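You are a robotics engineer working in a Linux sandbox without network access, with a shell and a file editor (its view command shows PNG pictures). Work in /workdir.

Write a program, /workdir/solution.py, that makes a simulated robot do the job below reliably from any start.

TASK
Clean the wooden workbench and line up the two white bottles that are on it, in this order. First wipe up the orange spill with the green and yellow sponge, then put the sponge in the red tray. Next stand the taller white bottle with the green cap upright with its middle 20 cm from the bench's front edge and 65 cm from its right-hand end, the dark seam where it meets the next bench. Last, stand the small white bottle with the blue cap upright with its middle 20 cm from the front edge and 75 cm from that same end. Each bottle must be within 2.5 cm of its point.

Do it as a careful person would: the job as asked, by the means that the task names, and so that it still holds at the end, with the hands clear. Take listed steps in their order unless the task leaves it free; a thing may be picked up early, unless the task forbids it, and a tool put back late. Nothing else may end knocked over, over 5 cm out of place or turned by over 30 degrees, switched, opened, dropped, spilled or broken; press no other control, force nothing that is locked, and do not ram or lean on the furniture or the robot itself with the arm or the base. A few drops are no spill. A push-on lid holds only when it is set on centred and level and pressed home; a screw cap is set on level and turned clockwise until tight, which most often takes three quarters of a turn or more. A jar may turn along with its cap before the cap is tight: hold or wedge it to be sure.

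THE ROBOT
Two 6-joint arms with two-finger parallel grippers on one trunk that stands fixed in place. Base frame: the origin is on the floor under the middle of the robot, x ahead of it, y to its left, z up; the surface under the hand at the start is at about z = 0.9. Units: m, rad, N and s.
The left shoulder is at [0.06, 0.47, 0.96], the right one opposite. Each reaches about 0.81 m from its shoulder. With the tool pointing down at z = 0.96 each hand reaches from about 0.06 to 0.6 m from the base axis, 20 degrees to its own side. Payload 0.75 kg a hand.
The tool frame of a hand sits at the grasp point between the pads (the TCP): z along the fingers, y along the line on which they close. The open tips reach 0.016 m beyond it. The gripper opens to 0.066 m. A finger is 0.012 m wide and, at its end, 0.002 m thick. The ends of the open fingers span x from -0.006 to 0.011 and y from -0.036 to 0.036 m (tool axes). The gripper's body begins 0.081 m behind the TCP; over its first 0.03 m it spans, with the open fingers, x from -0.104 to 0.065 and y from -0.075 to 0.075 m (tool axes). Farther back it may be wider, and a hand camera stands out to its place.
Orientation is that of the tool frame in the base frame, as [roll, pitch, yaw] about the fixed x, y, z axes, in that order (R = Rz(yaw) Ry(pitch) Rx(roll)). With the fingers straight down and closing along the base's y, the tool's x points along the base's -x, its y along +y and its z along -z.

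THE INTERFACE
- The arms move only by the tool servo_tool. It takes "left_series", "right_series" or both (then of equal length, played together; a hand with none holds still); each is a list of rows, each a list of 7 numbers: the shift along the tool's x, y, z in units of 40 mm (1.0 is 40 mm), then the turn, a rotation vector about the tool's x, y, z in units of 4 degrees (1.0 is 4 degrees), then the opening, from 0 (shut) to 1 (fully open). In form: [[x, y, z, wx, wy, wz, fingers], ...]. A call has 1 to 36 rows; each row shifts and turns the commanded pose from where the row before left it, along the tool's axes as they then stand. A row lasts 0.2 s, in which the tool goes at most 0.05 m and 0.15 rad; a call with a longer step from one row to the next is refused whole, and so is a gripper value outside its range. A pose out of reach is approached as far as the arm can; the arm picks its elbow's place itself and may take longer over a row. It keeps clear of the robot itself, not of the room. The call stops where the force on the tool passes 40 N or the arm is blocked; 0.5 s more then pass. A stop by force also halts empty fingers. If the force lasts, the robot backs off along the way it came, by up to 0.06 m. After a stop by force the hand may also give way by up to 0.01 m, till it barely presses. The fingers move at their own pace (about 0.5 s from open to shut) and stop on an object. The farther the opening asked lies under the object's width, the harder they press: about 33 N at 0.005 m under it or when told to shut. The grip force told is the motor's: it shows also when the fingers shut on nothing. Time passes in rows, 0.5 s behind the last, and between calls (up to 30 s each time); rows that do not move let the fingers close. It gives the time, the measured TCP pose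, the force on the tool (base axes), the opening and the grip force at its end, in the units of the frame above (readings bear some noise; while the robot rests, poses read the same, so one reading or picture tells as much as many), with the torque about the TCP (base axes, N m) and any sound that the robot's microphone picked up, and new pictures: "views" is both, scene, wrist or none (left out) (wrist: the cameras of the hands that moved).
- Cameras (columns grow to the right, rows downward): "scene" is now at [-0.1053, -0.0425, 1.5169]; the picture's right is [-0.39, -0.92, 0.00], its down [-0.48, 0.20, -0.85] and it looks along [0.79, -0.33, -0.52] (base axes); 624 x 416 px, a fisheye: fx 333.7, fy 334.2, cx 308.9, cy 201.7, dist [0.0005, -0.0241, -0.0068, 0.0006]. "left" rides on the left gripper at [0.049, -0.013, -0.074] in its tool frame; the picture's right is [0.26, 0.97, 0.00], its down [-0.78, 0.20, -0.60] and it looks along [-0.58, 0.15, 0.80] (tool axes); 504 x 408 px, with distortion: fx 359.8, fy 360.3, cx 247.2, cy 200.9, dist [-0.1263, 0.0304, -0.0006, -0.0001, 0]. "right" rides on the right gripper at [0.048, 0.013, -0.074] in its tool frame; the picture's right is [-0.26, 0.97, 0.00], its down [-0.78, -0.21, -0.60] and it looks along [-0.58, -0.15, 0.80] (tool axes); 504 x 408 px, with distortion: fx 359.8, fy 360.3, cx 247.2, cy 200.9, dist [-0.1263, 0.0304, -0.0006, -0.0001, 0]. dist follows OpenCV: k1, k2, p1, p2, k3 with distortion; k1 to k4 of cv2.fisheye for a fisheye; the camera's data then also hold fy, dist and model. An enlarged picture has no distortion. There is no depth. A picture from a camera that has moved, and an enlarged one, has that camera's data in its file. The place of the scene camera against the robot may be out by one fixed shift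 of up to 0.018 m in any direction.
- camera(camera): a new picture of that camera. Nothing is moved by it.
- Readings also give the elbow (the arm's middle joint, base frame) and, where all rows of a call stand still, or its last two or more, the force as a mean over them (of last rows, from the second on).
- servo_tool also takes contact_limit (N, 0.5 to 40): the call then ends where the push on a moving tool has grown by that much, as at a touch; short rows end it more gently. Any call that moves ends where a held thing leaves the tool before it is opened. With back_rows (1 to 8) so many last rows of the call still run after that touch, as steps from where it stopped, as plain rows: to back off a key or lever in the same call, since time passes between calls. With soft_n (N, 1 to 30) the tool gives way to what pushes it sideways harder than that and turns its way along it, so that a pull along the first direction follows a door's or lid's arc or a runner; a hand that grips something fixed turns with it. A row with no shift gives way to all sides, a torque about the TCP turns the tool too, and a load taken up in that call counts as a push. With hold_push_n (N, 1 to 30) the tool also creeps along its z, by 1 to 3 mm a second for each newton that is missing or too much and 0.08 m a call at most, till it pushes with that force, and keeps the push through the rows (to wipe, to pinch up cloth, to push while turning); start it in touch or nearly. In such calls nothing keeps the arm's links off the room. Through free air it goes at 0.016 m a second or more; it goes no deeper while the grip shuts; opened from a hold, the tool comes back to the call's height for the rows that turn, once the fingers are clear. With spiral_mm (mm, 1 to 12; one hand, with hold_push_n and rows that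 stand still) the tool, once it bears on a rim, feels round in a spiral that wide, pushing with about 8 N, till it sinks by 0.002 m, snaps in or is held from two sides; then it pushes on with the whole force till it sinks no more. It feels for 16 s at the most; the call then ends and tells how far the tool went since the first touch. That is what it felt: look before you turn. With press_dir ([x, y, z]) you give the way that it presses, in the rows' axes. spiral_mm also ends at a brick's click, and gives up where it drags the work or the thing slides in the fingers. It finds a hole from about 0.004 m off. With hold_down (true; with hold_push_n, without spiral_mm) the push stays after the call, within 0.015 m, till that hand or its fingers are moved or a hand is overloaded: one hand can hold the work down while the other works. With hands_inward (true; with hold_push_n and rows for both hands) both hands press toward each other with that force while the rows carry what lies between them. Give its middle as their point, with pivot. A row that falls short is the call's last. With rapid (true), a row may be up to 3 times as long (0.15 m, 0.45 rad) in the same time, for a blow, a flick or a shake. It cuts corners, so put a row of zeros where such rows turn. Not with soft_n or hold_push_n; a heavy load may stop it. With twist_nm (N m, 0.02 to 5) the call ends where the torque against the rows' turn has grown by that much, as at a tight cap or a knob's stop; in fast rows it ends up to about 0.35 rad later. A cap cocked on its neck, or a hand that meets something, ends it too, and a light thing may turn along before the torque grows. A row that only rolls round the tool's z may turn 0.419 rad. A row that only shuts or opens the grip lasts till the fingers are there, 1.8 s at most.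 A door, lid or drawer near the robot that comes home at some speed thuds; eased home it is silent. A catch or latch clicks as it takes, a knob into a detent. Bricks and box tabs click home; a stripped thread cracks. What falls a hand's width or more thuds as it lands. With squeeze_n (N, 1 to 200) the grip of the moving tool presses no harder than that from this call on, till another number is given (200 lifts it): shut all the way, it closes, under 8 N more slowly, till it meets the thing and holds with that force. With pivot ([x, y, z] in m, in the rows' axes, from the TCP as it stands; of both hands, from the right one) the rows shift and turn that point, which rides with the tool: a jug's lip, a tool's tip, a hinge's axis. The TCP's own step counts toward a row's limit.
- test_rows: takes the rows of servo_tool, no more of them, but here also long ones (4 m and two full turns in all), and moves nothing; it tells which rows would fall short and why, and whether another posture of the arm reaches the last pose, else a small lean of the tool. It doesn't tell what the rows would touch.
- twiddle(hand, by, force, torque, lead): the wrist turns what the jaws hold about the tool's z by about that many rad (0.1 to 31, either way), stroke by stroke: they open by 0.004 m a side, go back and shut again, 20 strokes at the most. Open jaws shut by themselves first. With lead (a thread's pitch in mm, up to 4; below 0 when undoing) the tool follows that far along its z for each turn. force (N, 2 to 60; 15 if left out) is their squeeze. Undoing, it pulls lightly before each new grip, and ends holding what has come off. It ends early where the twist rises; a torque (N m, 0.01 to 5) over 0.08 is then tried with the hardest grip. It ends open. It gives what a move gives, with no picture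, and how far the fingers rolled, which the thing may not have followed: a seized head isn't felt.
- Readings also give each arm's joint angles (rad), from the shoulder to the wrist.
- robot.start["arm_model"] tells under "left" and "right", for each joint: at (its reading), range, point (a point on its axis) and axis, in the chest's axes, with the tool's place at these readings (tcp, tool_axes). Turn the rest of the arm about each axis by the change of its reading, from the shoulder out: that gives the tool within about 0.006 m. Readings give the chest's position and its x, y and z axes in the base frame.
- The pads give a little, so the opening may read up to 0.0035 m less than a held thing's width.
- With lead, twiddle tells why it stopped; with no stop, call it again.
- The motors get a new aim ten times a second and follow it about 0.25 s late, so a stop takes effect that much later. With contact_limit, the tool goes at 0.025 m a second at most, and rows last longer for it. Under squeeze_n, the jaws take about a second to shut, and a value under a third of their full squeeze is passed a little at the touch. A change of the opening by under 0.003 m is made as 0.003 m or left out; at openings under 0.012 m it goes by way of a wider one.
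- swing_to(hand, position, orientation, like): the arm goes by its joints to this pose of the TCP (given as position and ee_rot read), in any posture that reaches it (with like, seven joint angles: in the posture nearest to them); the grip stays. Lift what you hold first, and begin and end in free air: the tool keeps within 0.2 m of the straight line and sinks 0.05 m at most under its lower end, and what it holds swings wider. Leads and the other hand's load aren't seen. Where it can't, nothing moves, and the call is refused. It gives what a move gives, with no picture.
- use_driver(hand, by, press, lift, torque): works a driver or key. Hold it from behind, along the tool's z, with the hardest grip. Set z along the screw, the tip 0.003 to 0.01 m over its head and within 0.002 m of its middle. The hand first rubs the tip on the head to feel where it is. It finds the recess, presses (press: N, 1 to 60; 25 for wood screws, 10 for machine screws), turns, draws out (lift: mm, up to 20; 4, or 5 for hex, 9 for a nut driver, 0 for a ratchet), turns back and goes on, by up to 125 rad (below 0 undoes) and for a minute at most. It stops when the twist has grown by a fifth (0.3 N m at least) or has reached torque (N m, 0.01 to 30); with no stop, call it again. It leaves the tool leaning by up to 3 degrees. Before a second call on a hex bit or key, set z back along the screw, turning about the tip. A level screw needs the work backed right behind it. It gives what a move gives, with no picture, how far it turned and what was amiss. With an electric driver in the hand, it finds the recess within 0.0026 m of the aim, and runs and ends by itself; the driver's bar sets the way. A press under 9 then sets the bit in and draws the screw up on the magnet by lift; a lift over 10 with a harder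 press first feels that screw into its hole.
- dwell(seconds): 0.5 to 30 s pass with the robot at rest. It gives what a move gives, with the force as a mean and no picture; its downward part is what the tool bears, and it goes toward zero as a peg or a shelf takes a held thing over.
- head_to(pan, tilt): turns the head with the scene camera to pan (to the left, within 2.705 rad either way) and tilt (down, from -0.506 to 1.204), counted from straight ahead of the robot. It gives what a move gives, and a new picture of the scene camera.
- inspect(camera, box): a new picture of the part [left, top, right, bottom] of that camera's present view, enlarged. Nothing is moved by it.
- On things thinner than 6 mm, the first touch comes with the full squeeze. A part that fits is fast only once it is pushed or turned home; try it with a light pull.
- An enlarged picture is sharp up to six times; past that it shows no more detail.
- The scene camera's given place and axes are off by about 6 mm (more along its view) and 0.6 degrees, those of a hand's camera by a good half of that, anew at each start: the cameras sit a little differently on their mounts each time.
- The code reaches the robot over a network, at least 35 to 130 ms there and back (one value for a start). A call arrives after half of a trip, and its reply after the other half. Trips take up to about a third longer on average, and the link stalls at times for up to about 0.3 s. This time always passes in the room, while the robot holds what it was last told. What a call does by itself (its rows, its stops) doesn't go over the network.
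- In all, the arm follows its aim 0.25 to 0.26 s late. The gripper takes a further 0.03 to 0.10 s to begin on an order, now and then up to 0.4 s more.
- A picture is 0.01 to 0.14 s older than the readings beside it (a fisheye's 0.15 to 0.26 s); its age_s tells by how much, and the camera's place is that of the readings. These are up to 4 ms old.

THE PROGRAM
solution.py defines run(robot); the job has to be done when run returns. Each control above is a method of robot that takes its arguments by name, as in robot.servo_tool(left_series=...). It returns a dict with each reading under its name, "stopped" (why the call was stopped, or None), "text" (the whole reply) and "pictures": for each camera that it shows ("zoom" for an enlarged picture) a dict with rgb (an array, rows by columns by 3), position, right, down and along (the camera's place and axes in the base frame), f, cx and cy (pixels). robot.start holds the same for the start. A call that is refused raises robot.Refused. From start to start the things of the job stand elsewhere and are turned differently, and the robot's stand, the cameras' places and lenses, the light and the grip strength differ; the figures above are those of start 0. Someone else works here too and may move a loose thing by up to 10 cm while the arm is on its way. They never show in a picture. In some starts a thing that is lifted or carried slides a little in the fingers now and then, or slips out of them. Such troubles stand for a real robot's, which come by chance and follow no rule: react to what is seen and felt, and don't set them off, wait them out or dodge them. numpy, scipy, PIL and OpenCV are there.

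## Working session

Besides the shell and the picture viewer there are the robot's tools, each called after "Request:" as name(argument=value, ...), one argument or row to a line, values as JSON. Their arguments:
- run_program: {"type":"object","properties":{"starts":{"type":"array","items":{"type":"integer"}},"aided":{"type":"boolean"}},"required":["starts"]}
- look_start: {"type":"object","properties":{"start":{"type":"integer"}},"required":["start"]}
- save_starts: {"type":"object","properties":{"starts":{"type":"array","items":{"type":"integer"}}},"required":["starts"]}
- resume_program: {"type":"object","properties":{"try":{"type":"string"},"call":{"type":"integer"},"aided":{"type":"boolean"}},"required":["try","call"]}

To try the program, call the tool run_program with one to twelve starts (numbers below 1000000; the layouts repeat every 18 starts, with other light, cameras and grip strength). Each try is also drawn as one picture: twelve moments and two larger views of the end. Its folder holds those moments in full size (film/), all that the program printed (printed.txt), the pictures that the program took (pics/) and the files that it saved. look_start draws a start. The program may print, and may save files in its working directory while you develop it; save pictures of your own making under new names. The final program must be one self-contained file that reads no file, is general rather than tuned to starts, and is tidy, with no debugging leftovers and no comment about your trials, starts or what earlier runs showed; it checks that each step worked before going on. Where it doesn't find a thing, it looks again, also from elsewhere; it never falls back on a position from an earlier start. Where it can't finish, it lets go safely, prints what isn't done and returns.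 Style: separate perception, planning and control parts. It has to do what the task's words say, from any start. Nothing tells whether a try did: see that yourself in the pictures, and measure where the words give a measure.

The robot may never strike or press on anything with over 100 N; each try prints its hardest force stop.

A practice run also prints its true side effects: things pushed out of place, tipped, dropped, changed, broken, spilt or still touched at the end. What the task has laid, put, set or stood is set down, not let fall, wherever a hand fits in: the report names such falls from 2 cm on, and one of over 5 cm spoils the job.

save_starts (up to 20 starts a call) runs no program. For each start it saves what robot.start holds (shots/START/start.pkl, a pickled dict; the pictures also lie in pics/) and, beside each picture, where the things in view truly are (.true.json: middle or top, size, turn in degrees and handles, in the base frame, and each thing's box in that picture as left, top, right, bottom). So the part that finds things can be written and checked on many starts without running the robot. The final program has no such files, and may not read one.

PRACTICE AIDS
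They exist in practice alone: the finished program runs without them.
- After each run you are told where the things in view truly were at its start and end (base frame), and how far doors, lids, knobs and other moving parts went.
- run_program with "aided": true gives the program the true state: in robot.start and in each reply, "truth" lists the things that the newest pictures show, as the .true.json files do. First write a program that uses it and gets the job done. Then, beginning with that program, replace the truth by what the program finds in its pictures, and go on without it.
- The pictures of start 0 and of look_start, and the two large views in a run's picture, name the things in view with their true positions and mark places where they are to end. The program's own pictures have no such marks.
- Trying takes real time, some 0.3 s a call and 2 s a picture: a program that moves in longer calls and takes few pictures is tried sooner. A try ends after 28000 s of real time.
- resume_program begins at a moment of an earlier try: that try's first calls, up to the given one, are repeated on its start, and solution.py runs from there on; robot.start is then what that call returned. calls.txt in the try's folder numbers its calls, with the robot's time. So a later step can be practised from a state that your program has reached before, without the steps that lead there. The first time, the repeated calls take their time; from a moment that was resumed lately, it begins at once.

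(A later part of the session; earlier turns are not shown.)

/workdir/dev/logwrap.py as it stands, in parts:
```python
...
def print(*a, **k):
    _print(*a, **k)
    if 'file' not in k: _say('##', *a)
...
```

```bash
cd /workdir && sed -n 160,187p src/b_perception.py; cut -c1-230 runs/010_start1/log.txt
```

```text
    spread = np.concatenate([np.broadcast_to(turn_spread, 3), np.broadcast_to(shift_spread, 3)])
    images = [cv2.GaussianBlur(image.astype(np.float32), (0, 0), 0.6) for _, image in parts]
    for image in images if hidden is not None else ():
        image[hidden] = np.nan
    state, support = np.zeros(6), 0.0

    def moved(x):
        return Pose.motion(x[:3] * spread[:3], x[3:] * spread[3:], pivot) @ pose

    for reach in reaches:
        now = moved(state)
        found = [match_edges(view, now.apply(solid), image, reach) for (solid, _), image in zip(parts, images)]
        points, normals, targets = (np.vstack([f[i] for f in found]) for i in range(3))
        if len(points) < 15:
            return now, 0.0
        points = now.inverse().apply(points)
        softness, weight = max(1.0, reach / 3), np.sqrt(min(1.0, 40 / len(points)))

        def misfit(x):
            return ((view.project(moved(x).apply(points)) - targets) * normals).sum(axis=1)

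        def residuals(x):
            error = misfit(x) / softness
            return np.concatenate([weight * softness * np.sign(error) * np.sqrt(np.log1p(error**2)), x])

        state = least_squares(residuals, state, method="lm", max_nfev=150).x
        support = (abs(misfit(state)) < 2.5).sum() / sum(f[3] for f in found)
    return moved(state), support
1 servo follow<park<clear_hands l9 t2 p[0.272, 0.451, 1.146] F[6.5, -1.7, -0.6] g0.066/0.1
2 servo follow<park<clear_hands r15 t6 p[0.267, -0.524, 1.145] F[-8.0, 2.8, -13.6] g0.066/0.0
3 head_ aim<find_bench<survey
4 inspe zoom<find_bench<survey
5 inspe zoom<update<survey
6 inspe zoom<update<survey
7 inspe zoom<update<survey
8 inspe zoom<update<survey
9 inspe zoom<update<survey
    survey {'small': ([0.325, 0.281], 0), 'tall ': ([0.429, 0.265], 0), 'spong': ([0.262, 0.02], 0), 'red t': ([0.452, -0.182], 0)} corner [0.2187, -0.631]
10 inspe zoom<find_spill<do
11 inspe zoom<find_residue<do
12 servo follow<move<take r20 t21 p[0.259, -0.023, 0.992] F[-6.3, -14.6, -3.1] g0.066/0.0
13 servo follow<move<take r1 t22 p[0.257, -0.016, 0.994] F[1.5, 2.2, 2.3] g0.066/0.0
14 inspe zoom<update<take
15 camer view<sight<aim_at
    sight sponge tool-axes shift [-7.6, -0.1, 9.2] turn [2.0, -0.1, -6.6] corr [0.0, 0.0, 0.0] [0.0, 0.0, 0.0] mount True
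16 servo follow<move<take r3 t23 p[0.255, 0.003, 0.967] F[-6.1, -16.0, -2.5] g0.066/0.0
17 camer view<sight<aim_at
    sight sponge tool-axes shift [-1.2, 1.8, -1.4] turn [0.1, -0.3, -0.6] corr [7.7, -3.3, -9.1] [-2.0, 0.1, 6.6] mount True
18 servo follow<move<take r5 t25 p[0.247, 0.03, 0.964] F[-4.2, -15.4, -1.2] g0.066/0.0
19 servo follow<take<wipe r18 t30 p[0.267, 0.032, 0.944] F[-9.7, -15.5, -2.0] g0.066/0.0 | spong [0.269, 0.021, 0.916] 0.932
20 camer view<sight<take
    sight sponge tool-axes shift [-0.8, 9.0, 0.4] turn [-0.5, -0.6, 0.1] corr [8.8, -5.1, -7.6] [-2.1, 0.4, 7.1] mount True
21 servo follow<take<wipe r5 t31 p[0.271, 0.034, 0.931] F[-5.5, -4.8, 6.5] g0.066/0.0 | spong [0.27, 0.021, 0.917] 0.936
22 servo set_fingers<take<wipe r2 t32 p[0.273, 0.033, 0.931] F[-4.9, -5.3, 7.1] g0.029/8.0 | spong [0.273, 0.021, 0.916] 0.936
23 camer view<sight<take
    sight sponge NONE
24 servo follow<move<take r3 t34 p[0.275, 0.032, 0.935] F[-0.4, 1.2, 3.4] g0.029/5.4 STOP stopped in row 3 (right hand): the held thing left the tool; the commanded pose is now the measured one | spong [0.273, 0.02, 0.917] 0.937
25 servo set_fingers<follow<move r2 t35 p[0.275, 0.032, 0.935] F[0.7, 4.0, 3.5] g0.029/5.6 | spong [0.272, 0.021, 0.917] 0.937
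26 servo follow<move<take r3 t36 p[0.272, 0.031, 0.94] F[-0.3, -2.1, -5.4] g0.029/4.5 | spong [0.271, 0.02, 0.919] 0.942
27 servo follow<move<take r2 t37 p[0.273, 0.032, 0.948] F[2.3, 2.6, -6.1] g0.029/2.7 | spong [0.269, 0.02, 0.922] 0.948
28 servo follow<move<wipe r10 t40 p[0.356, 0.04, 0.965] F[-3.6, -3.7, -2.1] g0.028/0.0 STOP stopped in row 6 (right hand): the held thing left the tool; the commanded pose is now the measured one | spong [0.312, 0.023, 0.916] 0.93
29 servo set_fingers<follow<move r2 t41 p[0.356, 0.04, 0.965] F[-2.8, -4.1, -1.6] g0.028/0.0
## Setback: the sponge slipped out of the hand.
30 servo set_fingers<let_go<clear_hands r2 t42 p[0.356, 0.04, 0.965] F[2.8, 5.6, 2.8] g0.066/0.0
31 servo follow<park<clear_hands r6 t44 p[0.343, 0.004, 1.022] F[9.2, 16.9, 1.3] g0.066/0.1
32 servo follow<park<clear_hands r4 t45 p[0.341, -0.002, 1.114] F[-2.8, -3.8, -9.1] g0.066/0.1
33 servo follow<park<clear_hands r18 t50 p[0.263, -0.522, 1.15] F[-7.8, 3.7, -11.4] g0.066/0.2
34 inspe zoom<update<survey
35 inspe zoom<update<survey
36 inspe zoom<update<survey
37 inspe zoom<update<survey
38 inspe zoom<update<survey
    survey {'small': ([0.325, 0.281], 0), 'tall ': ([0.429, 0.265], 0), 'spong': ([0.313, 0.022], 0), 'red t': ([0.452, -0.182], 0)} corner [0.2187, -0.631]
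39 inspe zoom<find_residue<do
40 servo follow<move<take r20 t62 p[0.31, -0.019, 0.995] F[-9.2, -17.2, -5.2] g0.066/0.1
41 servo follow<move<take r1 t63 p[0.304, -0.012, 0.999] F[-8.4, -16.8, -4.3] g0.066/0.1
42 inspe zoom<update<take
43 camer view<sight<aim_at
    sight sponge tool-axes shift [-8.8, 0.3, 8.0] turn [2.3, -0.4, -6.0] corr [0.0, 0.0, 0.0] [0.0, 0.0, 0.0] mount True
44 servo follow<move<take r3 t65 p[0.305, 0.016, 0.97] F[-2.8, -8.8, -0.1] g0.066/0.1
45 camer view<sight<aim_at
    sight sponge tool-axes shift [-1.3, 1.8, -1.7] turn [0.0, -0.2, -0.5] corr [8.3, -3.6, -7.9] [-2.3, 0.4, 6.0] mount True
46 servo follow<move<take r5 t66 p[0.299, 0.035, 0.966] F[-2.9, -8.4, 1.5] g0.066/0.0
47 servo follow<take<wipe r18 t71 p[0.321, 0.031, 0.941] F[-11.6, -18.1, -4.1] g0.066/0.0 | spong [0.323, 0.019, 0.916] 0.932
48 camer view<sight<take
    sight sponge tool-axes shift [1.2, 4.8, -0.9] turn [1.1, 0.1, 2.1] corr [9.6, -5.3, -6.1] [-2.3, 0.6, 6.4] mount True
49 servo follow<take<wipe r4 t72 p[0.325, 0.034, 0.933] F[0.9, 5.6, 8.1] g0.066/0.1 | spong [0.326, 0.019, 0.916] 0.932
50 servo set_fingers<take<wipe r2 t74 p[0.325, 0.034, 0.932] F[-2.8, -1.6, 5.7] g0.030/9.5 | spong [0.327, 0.019, 0.916] 0.933
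51 camer view<sight<take
    sight sponge tool-axes shift [9.3, 3.3, 3.0] turn [-1.8, 0.3, -0.7] corr [9.6, -5.3, -6.1] [-2.3, 0.6, 6.4] mount True
52 servo follow<move<take r3 t75 p[0.324, 0.031, 0.938] F[-7.3, -10.8, -4.8] g0.029/7.8 | spong [0.326, 0.016, 0.918] 0.937
53 servo follow<move<take r2 t76 p[0.326, 0.032, 0.94] F[2.5, 4.0, -4.8] g0.029/8.5 | spong [0.327, 0.017, 0.919] 0.939
54 servo follow<move<take r2 t77 p[0.326, 0.034, 0.949] F[0.7, 0.6, -6.4] g0.029/7.5 | spong [0.329, 0.019, 0.928] 0.948
55 servo follow<move<wipe r8 t80 p[0.431, 0.043, 0.97] F[-17.4, -23.8, -6.7] g0.029/7.9 | spong [0.431, 0.028, 0.947] 0.968
56 servo follow<move<wipe r2 t80 p[0.433, 0.041, 0.947] F[-9.8, -12.6, 0.4] g0.029/7.4 | spong [0.433, 0.025, 0.924] 0.944
57 servo follow<wipe<do r3 t82 p[0.436, 0.044, 0.936] F[4.5, 4.7, 10.4] g0.029/9.1 | spong [0.436, 0.028, 0.917] 0.935
58 servo follow<rub<wipe r36 t90 p[0.409, 0.074, 0.926] F[8.1, 29.1, 18.8] g0.030/11.4 | spong [0.407, 0.062, 0.915] 0.935
59 servo follow<rub<wipe r7 t92 p[0.432, 0.057, 0.927] F[-15.6, -28.5, 6.0] g0.030/11.4 | spong [0.431, 0.036, 0.916] 0.935
60 servo follow<move<wipe r5 t93 p[0.406, 0.083, 0.934] F[-14.9, -29.7, -1.4] g0.029/9.1 | spong [0.407, 0.064, 0.917] 0.935
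61 servo follow<move<wipe r2 t94 p[0.405, 0.084, 0.934] F[12.1, 13.8, 6.4] g0.029/9.2 | spong [0.407, 0.065, 0.917] 0.935
62 servo follow<move<wipe r2 t95 p[0.404, 0.084, 0.935] F[21.3, 29.2, 7.4] g0.029/9.0 | spong [0.405, 0.066, 0.917] 0.936
63 servo follow<move<bring r25 t101 p[0.454, -0.185, 0.996] F[-13.0, -12.4, -5.9] g0.029/7.8 | spong [0.446, -0.195, 0.971] 0.991 | red t [0.477, -0.193, 0.922] 0
64 servo follow<move<bring r1 t102 p[0.462, -0.187, 0.99] F[-14.7, -12.6, -5.9] g0.029/7.8 | spong [0.454, -0.198, 0.964] 0.985
65 camer view<sight<bring
    sight sponge NONE
66 inspe zoom<update<bring
67 inspe zoom<update<bring
68 servo follow<move<bring r6 t104 p[0.493, -0.2, 0.995] F[2.5, 3.2, 7.5] g0.029/7.7 | spong [0.486, -0.211, 0.968] 0.989
69 servo follow<move<bring r1 t105 p[0.49, -0.202, 0.987] F[3.1, 3.6, 6.2] g0.029/8.6 | spong [0.482, -0.213, 0.961] 0.982
70 camer view<sight<bring
    sight sponge NONE
71 inspe zoom<update<bring
72 inspe zoom<find_residue<wipe
73 servo follow<lower<set_down r7 t108 p[0.491, -0.201, 0.944] F[2.3, 1.8, 10.3] g0.029/8.7 | spong [0.483, -0.213, 0.921] 0.939
74 servo follow<lower<set_down r3 t109 p[0.49, -0.201, 0.94] F[2.7, 3.0, 12.0] g0.030/9.4 | spong [0.483, -0.213, 0.92] 0.938
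75 servo follow<lower<set_down r3 t110 p[0.49, -0.201, 0.938] F[2.0, 0.9, 13.1] g0.030/9.9 | spong [0.483, -0.213, 0.92] 0.937
76 servo follow<lower<set_down r3 t111 p[0.49, -0.201, 0.936] F[3.3, 2.3, 16.6] g0.030/11.2 | spong [0.483, -0.213, 0.919] 0.936
77 servo follow<lower<set_down r3 t112 p[0.491, -0.2, 0.934] F[6.8, 4.4, 21.7] g0.030/11.7 | spong [0.483, -0.212, 0.919] 0.937
78 servo follow<lower<set_down r3 t114 p[0.491, -0.2, 0.933] F[3.8, 3.1, 21.8] g0.031/12.7
79 servo set_fingers<let_go<set_down r2 t115 p[0.49, -0.202, 0.927] F[2.7, 0.3, 19.5] g0.065/0.0 | spong [0.483, -0.213, 0.92] 0.936 | red t [0.478, -0.189, 0.922] 0
80 servo follow<park<clear_hands r6 t116 p[0.452, -0.203, 0.959] F[-1.0, -2.1, -9.7] g0.066/0.1 | spong [0.456, -0.216, 0.92] 0.936 | red t [0.458, -0.191, 0.922] 0
81 servo follow<park<clear_hands r6 t118 p[0.454, -0.201, 1.124] F[-3.4, -4.7, -9.5] g0.066/0.0
82 servo follow<park<clear_hands r13 t122 p[0.274, -0.526, 1.149] F[11.2, -2.2, 8.8] g0.066/0.0
83 inspe zoom<update<survey
84 inspe zoom<update<survey
85 inspe zoom<update<survey
86 inspe zoom<update<survey
87 inspe zoom<update<survey
    survey {'small': ([0.325, 0.281], 0), 'tall ': ([0.429, 0.265], 0), 'spong': ([0.46, -0.218], 0), 'red t': ([0.46, -0.193], 0)} corner [0.2187, -0.631]
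88 inspe zoom<find_residue<do
89 servo follow<move<take l10 t126 p[0.4, 0.303, 1.043] F[1.0, 1.1, 7.3] g0.066/0.1
90 servo follow<move<take l1 t127 p[0.399, 0.299, 1.036] F[-0.2, -0.2, 6.7] g0.066/0.1
91 inspe zoom<update<take
92 camer view<sight<aim_at
    sight tall bottle tool-axes shift [-0.3, 2.0, 3.3] turn [-1.1, -1.5, 0.5] corr [0.0, 0.0, 0.0] [0.0, 0.0, 0.0] mount True
93 servo follow<move<take l3 t129 p[0.407, 0.287, 1.007] F[0.9, 1.4, 7.3] g0.066/0.0
94 camer view<sight<aim_at
    sight tall bottle tool-axes shift [1.5, -0.3, -0.7] turn [-0.4, 1.8, -0.8] corr [-3.4, 1.0, -2.1] [1.1, 1.5, -0.5] mount True
95 servo follow<take<relocate l6 t131 p[0.425, 0.265, 0.96] F[-10.0, 5.3, -0.1] g0.066/0.1
96 servo set_fingers<take<relocate l2 t132 p[0.426, 0.263, 0.961] F[-4.4, 2.8, 1.8] g0.045/32.2 | tall  [0.428, 0.264, 0.965] 0
97 camer view<sight<take
    sight tall bottle NONE
98 servo follow<move<take l3 t134 p[0.425, 0.264, 0.966] F[2.4, -1.5, -10.9] g0.045/32.8 | tall  [0.426, 0.264, 0.971] 2
99 servo follow<move<take l2 t135 p[0.426, 0.263, 0.982] F[6.9, -2.3, -4.9] g0.045/32.6 | tall  [0.428, 0.264, 0.986] 0
100 servo follow<move<bring l16 t139 p[0.421, 0.02, 1.001] F[-10.2, 16.3, -5.8] g0.045/32.6 | tall  [0.422, 0.02, 1.006] 1
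101 servo follow<move<bring l1 t139 p[0.42, 0.017, 0.992] F[1.6, -1.0, 5.0] g0.045/32.4 | tall  [0.42, 0.016, 0.997] 1
102 servo follow<move<bring l1 t140 p[0.418, 0.015, 0.987] F[-0.8, -0.8, 2.7] g0.045/32.4 | tall  [0.418, 0.015, 0.991] 1
103 camer view<sight<bring
    sight tall bottle NONE
104 inspe zoom<update<bring
105 servo follow<lower<set_down l2 t141 p[0.416, 0.017, 0.974] F[1.5, -2.4, 5.2] g0.045/33.4 | tall  [0.416, 0.017, 0.979] 1
106 servo follow<lower<set_down l3 t143 p[0.418, 0.018, 0.965] F[-6.4, 8.5, -1.0] g0.045/32.0 | tall  [0.418, 0.018, 0.969] 1
107 servo follow<lower<set_down l3 t144 p[0.421, 0.018, 0.962] F[2.5, -1.3, 5.4] g0.045/32.1 | tall  [0.422, 0.018, 0.966] 0
108 servo follow<lower<set_down l3 t145 p[0.421, 0.016, 0.961] F[4.6, -5.7, 10.6] g0.045/32.6 | tall  [0.422, 0.016, 0.965] 0
109 servo set_fingers<let_go<set_down l2 t147 p[0.421, 0.016, 0.961] F[-0.3, -0.2, -1.3] g0.066/0.0
110 servo follow<park<clear_hands l6 t148 p[0.388, 0.05, 1.005] F[10.3, -14.4, 1.0] g0.066/0.1
111 servo follow<park<clear_hands l4 t150 p[0.386, 0.049, 1.116] F[0.1, 1.7, -8.7] g0.066/0.0
112 servo follow<park<clear_hands l14 t153 p[0.271, 0.453, 1.148] F[7.8, -0.6, 2.3] g0.066/0.0
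113 inspe zoom<update<survey
114 inspe zoom<update<survey
115 inspe zoom<update<survey
116 inspe zoom<update<survey
117 inspe zoom<update<survey
    survey {'small': ([0.325, 0.281], 0), 'tall ': ([0.423, 0.014], 0), 'spong': ([0.46, -0.218], 0), 'red t': ([0.46, -0.193], 0)} corner [0.2187, -0.631]
118 inspe zoom<find_residue<do
119 servo follow<move<take l10 t158 p[0.282, 0.301, 1.018] F[0.5, 0.9, 7.0] g0.066/0.1
120 servo follow<move<take l1 t159 p[0.283, 0.3, 1.011] F[-1.7, -1.0, 6.3] g0.066/0.1
121 inspe zoom<update<take
122 camer view<sight<aim_at
    sight small bottle tool-axes shift [-3.7, 2.4, 6.7] turn [-0.0, -0.1, 0.2] corr [0.0, 0.0, 0.0] [0.0, 0.0, 0.0] mount True
123 servo follow<move<take l3 t160 p[0.304, 0.292, 0.982] F[-1.3, -0.9, 6.7] g0.066/0.1
124 camer view<sight<aim_at
    sight small bottle tool-axes shift [0.3, -0.9, -1.9] turn [0.5, -0.5, 0.8] corr [3.4, -2.3, -6.6] [0.0, 0.1, -0.2] mount True
125 servo follow<take<relocate l5 t162 p[0.33, 0.281, 0.943] F[-0.6, -1.5, 7.4] g0.066/0.1
126 servo set_fingers<take<relocate l2 t164 p[0.33, 0.28, 0.942] F[-3.2, -1.8, 5.8] g0.029/32.6 | small [0.324, 0.283, 0.945] 0
127 camer view<sight<take
    sight small bottle tool-axes shift [-10.3, -0.1, 2.1] turn [1.1, -3.8, -0.6] corr [2.4, -1.7, -4.5] [-0.4, 0.6, -0.9] mount True
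128 servo follow<move<take l3 t165 p[0.328, 0.282, 0.949] F[2.5, -0.9, -11.2] g0.029/33.6 | small [0.322, 0.285, 0.952] 2
129 servo follow<move<take l2 t166 p[0.33, 0.281, 0.963] F[1.9, -1.1, -9.0] g0.029/32.7 | small [0.324, 0.283, 0.967] 0
130 servo follow<move<bring l12 t169 p[0.425, 0.118, 0.972] F[-10.8, 10.0, -2.9] g0.029/33.1 | small [0.422, 0.123, 0.977] 2
131 servo follow<move<bring l1 t170 p[0.424, 0.116, 0.964] F[-8.4, 8.2, -1.7] g0.029/33.4 | small [0.421, 0.121, 0.968] 1
132 camer view<sight<bring
    sight small bottle tool-axes shift [-2.5, 1.8, -2.5] turn [0.5, -0.3, 1.5] corr [2.4, -1.7, -4.5] [-0.4, 0.6, -0.9] mount True
133 inspe zoom<update<bring
134 servo follow<lower<set_down l2 t171 p[0.425, 0.114, 0.955] F[0.8, -1.7, 5.7] g0.029/33.3 | small [0.422, 0.119, 0.96] 1
135 servo follow<lower<set_down l3 t172 p[0.422, 0.116, 0.95] F[1.2, -1.1, 5.8] g0.029/33.1 | small [0.42, 0.121, 0.954] 1
136 servo follow<lower<set_down l3 t174 p[0.424, 0.116, 0.945] F[0.7, -1.2, 5.8] g0.029/33.2 | small [0.421, 0.122, 0.949] 0
137 servo follow<lower<set_down l2 t175 p[0.425, 0.116, 0.94] F[2.2, -2.4, 8.2] g0.029/32.8 | small [0.422, 0.121, 0.945] 0
138 servo follow<lower<set_down l3 t176 p[0.426, 0.115, 0.94] F[6.8, -4.9, 13.7] g0.029/33.2 | small [0.423, 0.12, 0.945] 0
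139 servo set_fingers<let_go<set_down l2 t178 p[0.426, 0.114, 0.94] F[-1.8, 0.8, -0.3] g0.066/0.1 | small [0.424, 0.12, 0.945] 0
140 servo follow<park<clear_hands l6 t180 p[0.393, 0.149, 0.984] F[10.2, -11.5, -2.1] g0.066/0.0
141 servo follow<park<clear_hands l5 t182 p[0.393, 0.152, 1.113] F[0.8, -1.7, -8.2] g0.066/0.1
142 servo follow<park<clear_hands l11 t184 p[0.269, 0.451, 1.15] F[4.4, -0.9, -3.3] g0.066/0.1
143 inspe zoom<update<survey
144 inspe zoom<update<survey
145 inspe zoom<update<survey
146 inspe zoom<update<survey
147 inspe zoom<update<survey
    survey {'small': ([0.425, 0.119], 0), 'tall ': ([0.422, 0.014], 0), 'spong': ([0.46, -0.218], 0), 'red t': ([0.46, -0.193], 0)} corner [0.2187, -0.631]
148 inspe zoom<find_residue<do
## The job is done.
```

```bash
cd /workdir && ls runs/010_start1 runs/010_start1/pics | head -80; sed -n 55,64p runs/010_start1/calls.txt | cut -c1-600; cat dev/mont.py; grep -n "has been moved" -B4 runs/010_start3/log.txt | head -30 | cut -c1-200
```

```text
runs/010_start1:
calls.txt
film
film.png
log.txt
pics
printed.txt
sights.pkl
solution.py

runs/010_start1/pics:
000_left.json
000_left.png
000_right.json
000_right.png
000_scene.json
000_scene.png
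004_scene.json
004_scene.png
005_zoom.json
005_zoom.png
006_zoom.json
006_zoom.png
007_zoom.json
007_zoom.png
008_zoom.json
008_zoom.png
009_zoom.json
009_zoom.png
010_zoom.json
010_zoom.png
011_zoom.json
011_zoom.png
012_zoom.json
012_zoom.png
016_zoom.json
016_zoom.png
017_right.json
017_right.png
019_right.json
019_right.png
023_right.json
023_right.png
026_right.json
026_right.png
040_zoom.json
040_zoom.png
041_zoom.json
041_zoom.png
042_zoom.json
042_zoom.png
043_zoom.json
043_zoom.png
044_zoom.json
044_zoom.png
045_zoom.json
045_zoom.png
049_zoom.json
049_zoom.png
050_right.json
050_right.png
052_right.json
052_right.png
056_right.json
056_right.png
059_right.json
059_right.png
078_right.json
078_right.png
079_zoom.json
079_zoom.png
080_zoom.json
080_zoom.png
083_right.json
083_right.png
084_zoom.json
084_zoom.png
085_zoom.json
085_zoom.png
099_zoom.json
55 79.5 s servo_tool
56 80.5 s servo_tool
57 81.7 s servo_tool
58 89.5 s servo_tool
59 91.5 s servo_tool
60 93.1 s servo_tool
61 94.1 s servo_tool
62 95.1 s servo_tool
63 101.2 s servo_tool
64 102.0 s servo_tool
import sys,cv2,numpy as np
# usage: mont.py cols height files...
cols=int(sys.argv[1]); h=int(sys.argv[2]); ims=[]
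for f in sys.argv[3:]:
    im=cv2.imread(f); im=cv2.resize(im,(int(im.shape[1]*h/im.shape[0]),h),interpolation=cv2.INTER_AREA)
    cv2.putText(im,f.split('/')[-1][:-4] if 'pics' in f or 'film/' in f else f[-24:-4],(4,14),0,0.45,(0,255,255),1); ims.append(im)
w=max(i.shape[1] for i in ims); ims=[np.pad(i,((0,0),(0,w-i.shape[1]),(0,0))) for i in ims]
while len(ims)%cols: ims.append(ims[0]*0)
cv2.imwrite('/workdir/dev/v.png',np.vstack([np.hstack(ims[i:i+cols]) for i in range(0,len(ims),cols)]))
63-56 servo follow<move<take l18 t82 p[0.464, 0.245, 1.027] F[-18.5, 3.8, -4.0] g0.066/0.1
64-57 servo follow<move<take l1 t83 p[0.464, 0.242, 1.028] F[-19.0, 5.6, -4.8] g0.066/0.1
65-58 inspe zoom<update<take
66-59 inspe zoom<update<take
67:## Setback: something has been moved.
--
78-69 servo follow<move<take l16 t96 p[0.436, 0.254, 1.024] F[-13.7, 3.7, -3.0] g0.066/0.0
79-70 servo follow<move<take l1 t96 p[0.441, 0.248, 1.027] F[-14.2, 3.4, -3.6] g0.066/0.0
80-71 inspe zoom<update<take
81-72 inspe zoom<update<take
82:## Setback: something has been moved.
--
93-82 servo follow<move<take l14 t108 p[0.38, 0.174, 1.024] F[-5.1, 14.1, -4.0] g0.066/0.0
94-83 servo follow<move<take l1 t109 p[0.384, 0.168, 1.028] F[-7.6, 13.3, -3.1] g0.066/0.0
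95-84 inspe zoom<update<take
96-85 inspe zoom<update<take
97:## Setback: something has been moved.
--
108-95 servo follow<move<take l14 t120 p[0.415, 0.25, 1.029] F[-12.0, 5.5, -1.6] g0.066/0.1
109-96 servo follow<move<take l1 t121 p[0.418, 0.246, 1.026] F[-10.4, 5.5, -1.7] g0.066/0.1
110-97 inspe zoom<update<take
111-98 inspe zoom<update<take
112:## Setback: something has been moved.
--
123-108 servo follow<move<take l12 t132 p[0.394, 0.217, 1.042] F[-4.6, 5.5, 2.1] g0.066/0.1
124-109 servo follow<move<take l1 t132 p[0.396, 0.21, 1.038] F[-0.7, -0.1, 7.7] g0.066/0.2
125-110 inspe zoom<update<take
126-111 inspe zoom<update<take
127:## Setback: something has been moved.
--
```

```bash
cd /workdir && ls runs/010_start3/pics | sed -n 55,85p | tr '\n' ' '; P=runs/010_start1/pics; python3 dev/mont.py 3 400 $P/023_right.png $P/026_right.png $P/056_right.png $P/059_right.png $P/078_right.png $P/079_zoom.png
```

```text
070_zoom.json 070_zoom.png 075_zoom.json 075_zoom.png 076_zoom.json 076_zoom.png 077_zoom.json 077_zoom.png 078_zoom.json 078_zoom.png 079_zoom.json 079_zoom.png 080_zoom.json 080_zoom.png 084_zoom.json 084_zoom.png 085_zoom.json 085_zoom.png 090_zoom.json 090_zoom.png 091_zoom.json 091_zoom.png 092_zoom.json 092_zoom.png 093_zoom.json 093_zoom.png 094_zoom.json 094_zoom.png 095_zoom.json 095_zoom.png 099_zoom.json 
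```

View /workdir/dev/v.png

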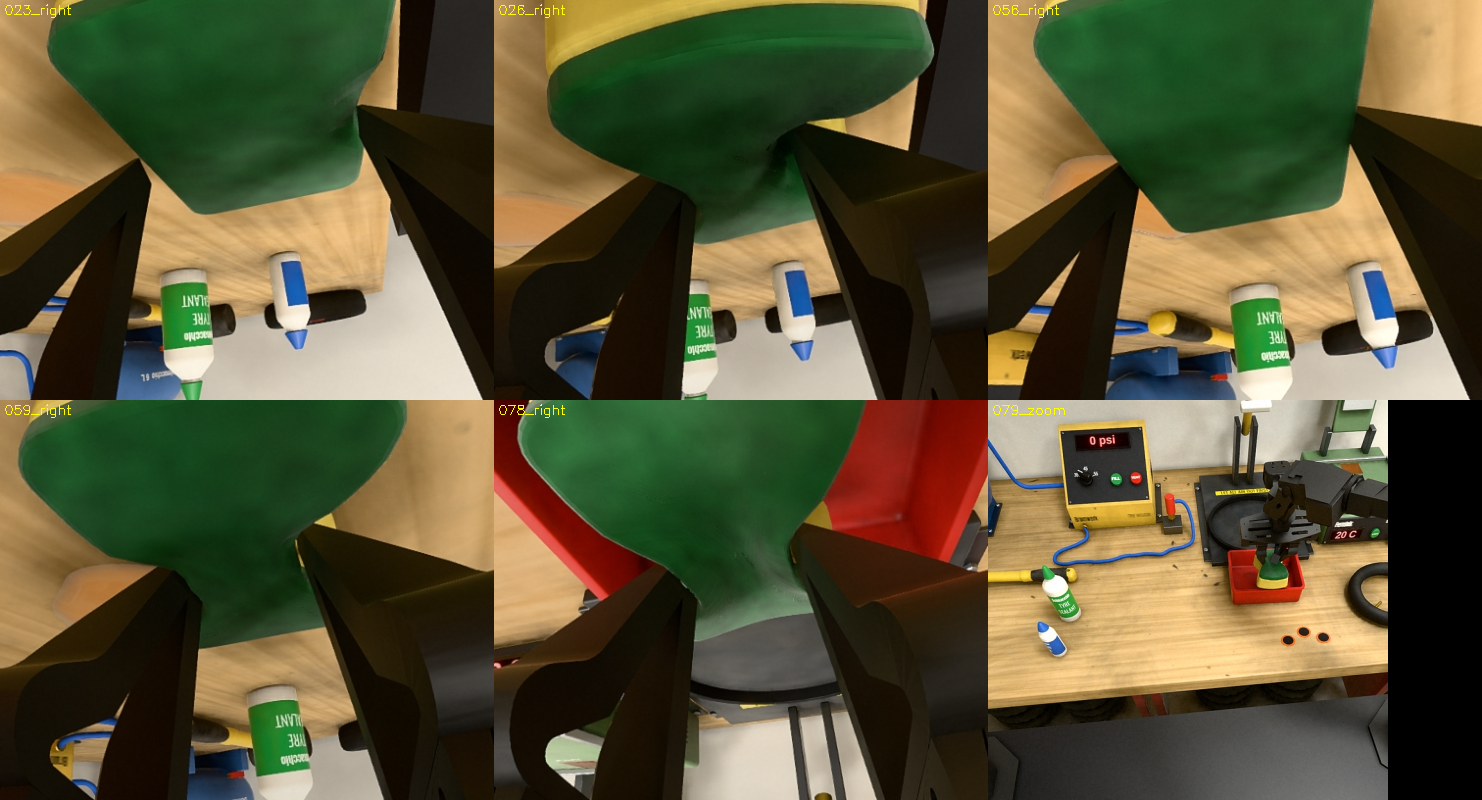

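```bash
cd /workdir && P=runs/010_start3/pics; ls $P/*.png | sed -n 22,45p | xargs -n1 basename | tr '\n' ' '; python3 dev/mont.py 2 500 $P/069_zoom.png $P/070_zoom.png $P/084_zoom.png $P/085_zoom.png; grep survey runs/010_start3/log.txt | grep corner | cut -c1-200
```

```text
060_zoom.png 061_zoom.png 062_zoom.png 063_zoom.png 065_zoom.png 069_zoom.png 070_zoom.png 075_zoom.png 076_zoom.png 077_zoom.png 078_zoom.png 079_zoom.png 080_zoom.png 084_zoom.png 085_zoom.png 090_zoom.png 091_zoom.png 092_zoom.png 093_zoom.png 094_zoom.png 095_zoom.png 099_zoom.png 100_zoom.png 105_zoom.png     survey {'small': ([0.368, 0.185], 0), 'tall ': ([0.436, 0.192], 0), 'spong': ([0.274, -0.161], 0), 'red t': ([0.45, -0.337], 0)} corner [0.2204, -0.7313]
    survey {'small': ([0.369, 0.185], 0), 'tall ': ([0.436, 0.192], 0), 'spong': ([0.452, -0.355], 0), 'red t': ([0.447, -0.338], 0)} corner [0.2204, -0.7313]
    survey {'small': ([0.368, 0.185], 0), 'tall ': ([0.436, 0.192], 0), 'spong': ([0.452, -0.355], 0), 'red t': ([0.447, -0.338], 0)} corner [0.2204, -0.7313]
    survey {'small': ([0.369, 0.185], 0), 'tall ': ([0.436, 0.192], 0), 'spong': ([0.452, -0.355], 0), 'red t': ([0.447, -0.338], 0)} corner [0.2204, -0.7313]
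    survey {'small': ([0.369, 0.185], 0), 'tall ': ([0.436, 0.192], 0), 'spong': ([0.452, -0.355], 0), 'red t': ([0.447, -0.338], 0)} corner [0.2204, -0.7313]
    survey {'small': ([0.369, 0.185], 0), 'tall ': ([0.436, 0.192], 0), 'spong': ([0.452, -0.355], 0), 'red t': ([0.447, -0.338], 0)} corner [0.2204, -0.7313]
    survey {'small': ([0.369, 0.185], 0), 'tall ': ([0.436, 0.192], 0), 'spong': ([0.452, -0.355], 0), 'red t': ([0.447, -0.338], 0)} corner [0.2204, -0.7313]
    survey {'small': ([0.369, 0.185], 0), 'tall ': ([0.436, 0.192], 0), 'spong': ([0.452, -0.355], 0), 'red t': ([0.447, -0.338], 0)} corner [0.2204, -0.7313]
    survey {'small': ([0.368, 0.185], 0), 'tall ': ([0.436, 0.192], 0), 'spong': ([0.452, -0.355], 0), 'red t': ([0.447, -0.338], 0)} corner [0.2204, -0.7313]
```

View /workdir/dev/v.png

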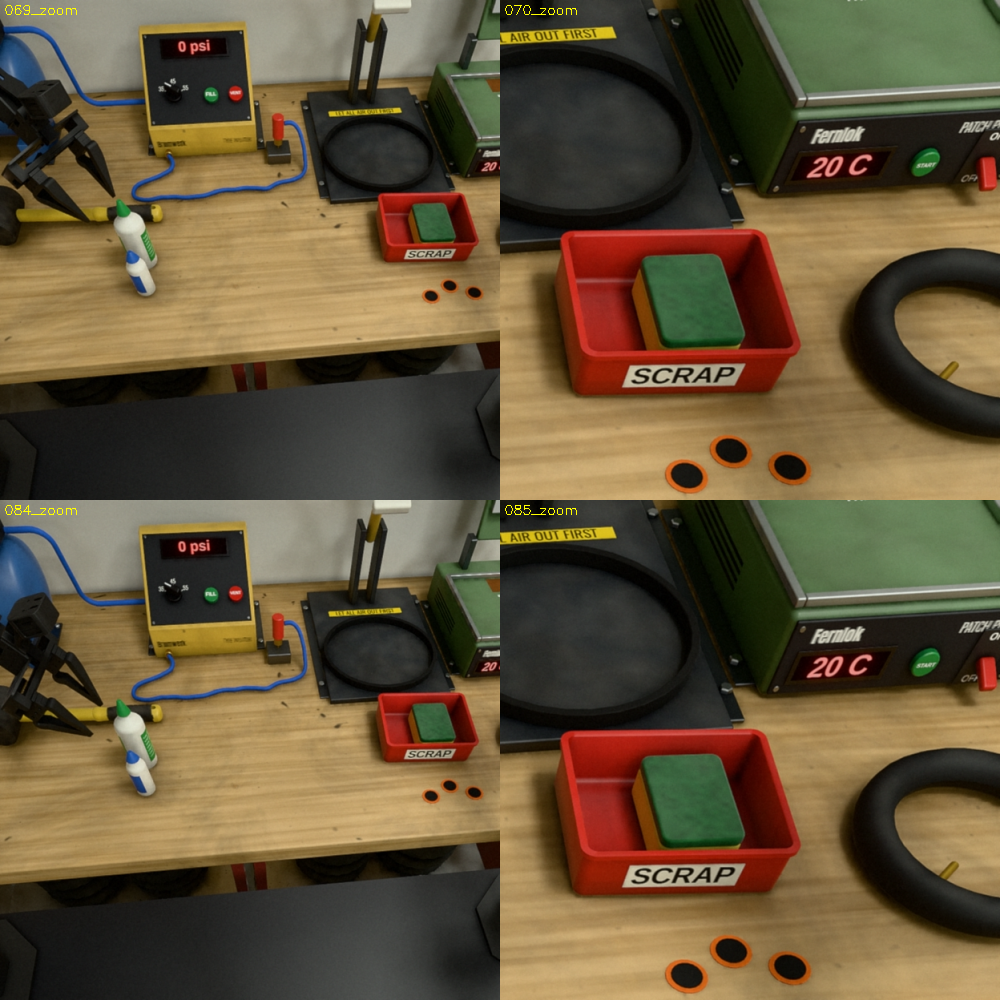

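```bash
cd /workdir && cat > solution.py <<'EOF'
import numpy as np
from scipy.spatial.transform import Rotation as R
def run(robot):
    r=robot.start
    print(r['text'])
    m=robot.start.get('arm_model')
    for i in range(4):
        ax=R.from_euler('xyz',r['right_ee_rot']).as_matrix()
        row=list(np.array([0,0,0.01])@ax/0.04)+[0,0,0,0.028/0.066]
        r=robot.servo_tool(right_series=[[float(v) for v in row]]*2)
        print(r['right_position'],r['right_ee_rot'],r['right_force'],r['right_joint angles'],r['stopped'])
    print(r['text'])
EOF
python3 -c "
import pickle;s=pickle.load(open('shots/1/start.pkl','rb'));print(s['arm_model']['right'])"
```

```text
{'at': [1.06151, 0.36216, 0.0, 0.95295, -0.0014, 1.8387, 1.05994], 'range': [[-3.05433, 3.05433], [-1.81514, 1.22173], [0.0, 0.0], [0.03491, 3.10669], [-3.05433, 3.05433], [-1.8326, 2.19911], [-3.05433, 3.05433]], 'point': [[0.06, -0.47, -0.0481], [0.06, -0.47, 0.0], [0.06, -0.47, 0.0], [0.139, -0.3286, 0.2594], [0.2333, -0.1597, 0.31], [0.2805, -0.0752, 0.3353], [0.28, -0.0764, 0.2306]], 'axis': [[0.0, 0.0, 1.0], [-0.8731, 0.4876, 0.0], [0.0, 0.0, 0.0], [-0.8731, 0.4876, 0.0], [0.4718, 0.8447, 0.2529], [-0.8729, 0.4879, -0.0014], [-0.0048, -0.0115, -0.9999]], 'slides': [False, False, False, False, False, False, False], 'tcp': [0.2796, -0.0775, 0.1356], 'tool_axes': [[-1.0, -0.0003, 0.004], [-0.0004, 0.9999, -0.0115], [-0.004, -0.0115, -0.9999]]}
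```

Request:
resume_program(
  try="010_start1",
  call=59,
  aided=true,
)

```text
start 1: the program ran to its end; ended at 96 s after 4 calls; force stops 0; side effects: sponge is still touched; picture: runs/011_start1/film.png
truly, at the start (base frame, m): sponge middle [0.261, 0.021, 0.916]; red tray middle [0.45, -0.18, 0.922], turned 90.0 degrees; tyre sealant bottle middle [0.428, 0.266, 0.965], turned -68.0 degrees; tyre bench top top [0.368, 0.12, 0.9], turned -90.0 degrees; thread lock bottle middle [0.323, 0.281, 0.945], turned -138.0 degrees; tube patch middle [0.3, -0.22, 0.901], turned 90.0 degrees; tube patch middle [0.32, -0.26, 0.901], turned 90.0 degrees; tube patch middle [0.3, -0.3, 0.901], turned 90.0 degrees; air hose middle [0.637, 0.143, 0.912]; rubber mallet middle [0.545, 0.42, 0.929], turned 90.0 degrees; half-filled inner tube middle [0.4, -0.48, 0.915], turned 130.0 degrees
truly, at the end (base frame, m): sponge middle [0.424, 0.042, 0.967]; red tray middle [0.45, -0.18, 0.922], turned 90.0 degrees; tyre sealant bottle middle [0.428, 0.266, 0.965], turned -68.0 degrees; tyre bench top top [0.368, 0.12, 0.9], turned -90.0 degrees; thread lock bottle middle [0.323, 0.281, 0.945], turned -138.0 degrees; air hose middle [0.637, 0.143, 0.912]; air chuck middle [0.71, 0.015, 0.957], turned -90.0 degrees; tube patch middle [0.3, -0.22, 0.901], turned 90.0 degrees; tube patch middle [0.32, -0.26, 0.901], turned 90.0 degrees; tyre inflator vent button middle [0.78, 0.095, 0.991], slid to -0.0 (shut 0.0, open 0.003); rubber mallet middle [0.545, 0.42, 0.929], turned 90.0 degrees; scooter wheel middle [0.37, 0.72, 0.925], turned -70.0 degrees; tyre inflator fill button middle [0.78, 0.145, 0.991], slid to -0.0 (shut 0.0, open 0.003);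 tube patch middle [0.3, -0.3, 0.901], turned 90.0 degrees; tyre inflator pressure dial middle [0.782, 0.22, 1.0], turned to -0.0 degrees (shut 0.0, open 120.0); small tyre middle [0.452, -0.102, 0.61], turned 115.0 degrees
truly, parts that move: patch press power switch turns from 0 (shut) to 50 (open) degrees: -0 at the start, -0 to -0 on the way, -0 at the end; patch press start button slides from 0 (shut) to 3 (open) mm: -0 at the start, -0 to -0 on the way, -0 at the end; tyre inflator vent button slides from 0 (shut) to 3 (open) mm: -0 at the start, -0 to -0 on the way, -0 at the end; tyre inflator fill button slides from 0 (shut) to 3 (open) mm: -0 at the start, -0 to -0 on the way, -0 at the end; tyre inflator pressure dial turns from 0 (shut) to 120 (open) degrees: -0 at the start, -0 to -0 on the way, -0 at the end
time_s: 91.5
left_position: [0.2701, 0.4521, 1.1479]
left_ee_rot: [-3.133, -0.005, -3.138]
left_force: [-0.4, 0.4, -1.2]
left_moment: [-0.02, -0.01, -0.02]
left_finger_gap: 0.066
left_grip_force: 0.1
left_joint angles: [0.077, -0.44, 0.0, 1.703, 0.009, 1.885, 0.082]
left_elbow: [-0.014, 0.4759, 1.2571]
right_position: [0.4323, 0.0572, 0.9274]
right_ee_rot: [-3.019, 0.414, -1.99]
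right_force: [-16.1, -27.9, 5.8]
right_moment: [0.22, 0.04, 0.08]
right_finger_gap: 0.0301
right_grip_force: 11.0
right_joint angles: [0.97, 0.838, 0.0, 0.759, -0.052, 1.119, -0.145]
right_elbow: [0.2079, -0.2531, 1.117]
right joints allow a turn about the tool's z of: [3.142, -2.793]
chest position: [-0.0003, -0.0004, 0.9601]
chest axes: [[1.0, 0.0, 0.0002], [0.0, 1.0, 0.0002], [-0.0002, -0.0002, 1.0]]
head pan, tilt: [-0.101, 1.14]
[0.431, 0.0579, 0.934] [-3.023, 0.393, -1.992] [-17.0, -29.4, -2.7] [0.974, 0.86, 0.0, 0.689, -0.052, 1.187, -0.145] None
[0.4253, 0.0591, 0.9468] [-3.028, 0.382, -1.988] [-18.4, -28.6, -7.3] [0.981, 0.866, 0.0, 0.63, -0.051, 1.251, -0.145] None
[0.4257, 0.0596, 0.9689] [-3.028, 0.386, -1.99] [-19.0, -29.8, -9.0] [0.983, 0.888, 0.0, 0.515, -0.051, 1.34, -0.147] None
[0.4255, 0.0603, 0.9891] [-3.028, 0.386, -1.99] [-8.6, -14.6, -3.2] [0.983, 0.972, 0.0, 0.284, -0.049, 1.489, -0.154] None
time_s: 95.6
left_position: [0.2701, 0.4521, 1.1479]
left_ee_rot: [-3.133, -0.005, -3.138]
left_force: [-0.4, 0.5, -0.4]
left_moment: [-0.02, 0.01, 0.02]
left_finger_gap: 0.066
left_grip_force: 0.0
left_joint angles: [0.077, -0.44, 0.0, 1.703, 0.009, 1.885, 0.082]
left_elbow: [-0.014, 0.4759, 1.2571]
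right_position: [0.4255, 0.0603, 0.9891]
right_ee_rot: [-3.028, 0.386, -1.99]
right_force: [-8.6, -14.6, -3.2]
right_moment: [0.16, -0.2, -0.06]
right_finger_gap: 0.029
right_grip_force: 7.7
right_joint angles: [0.983, 0.972, 0.0, 0.284, -0.049, 1.489, -0.154]
right_elbow: [0.216, -0.2361, 1.08]
right joints allow a turn about the tool's z of: [3.142, -2.793]
chest position: [-0.0001, -0.0002, 0.9601]
chest axes: [[1.0, 0.0, 0.0], [0.0, 1.0, 0.0], [0.0, 0.0, 1.0]]
head pan, tilt: [-0.101, 1.14]
```

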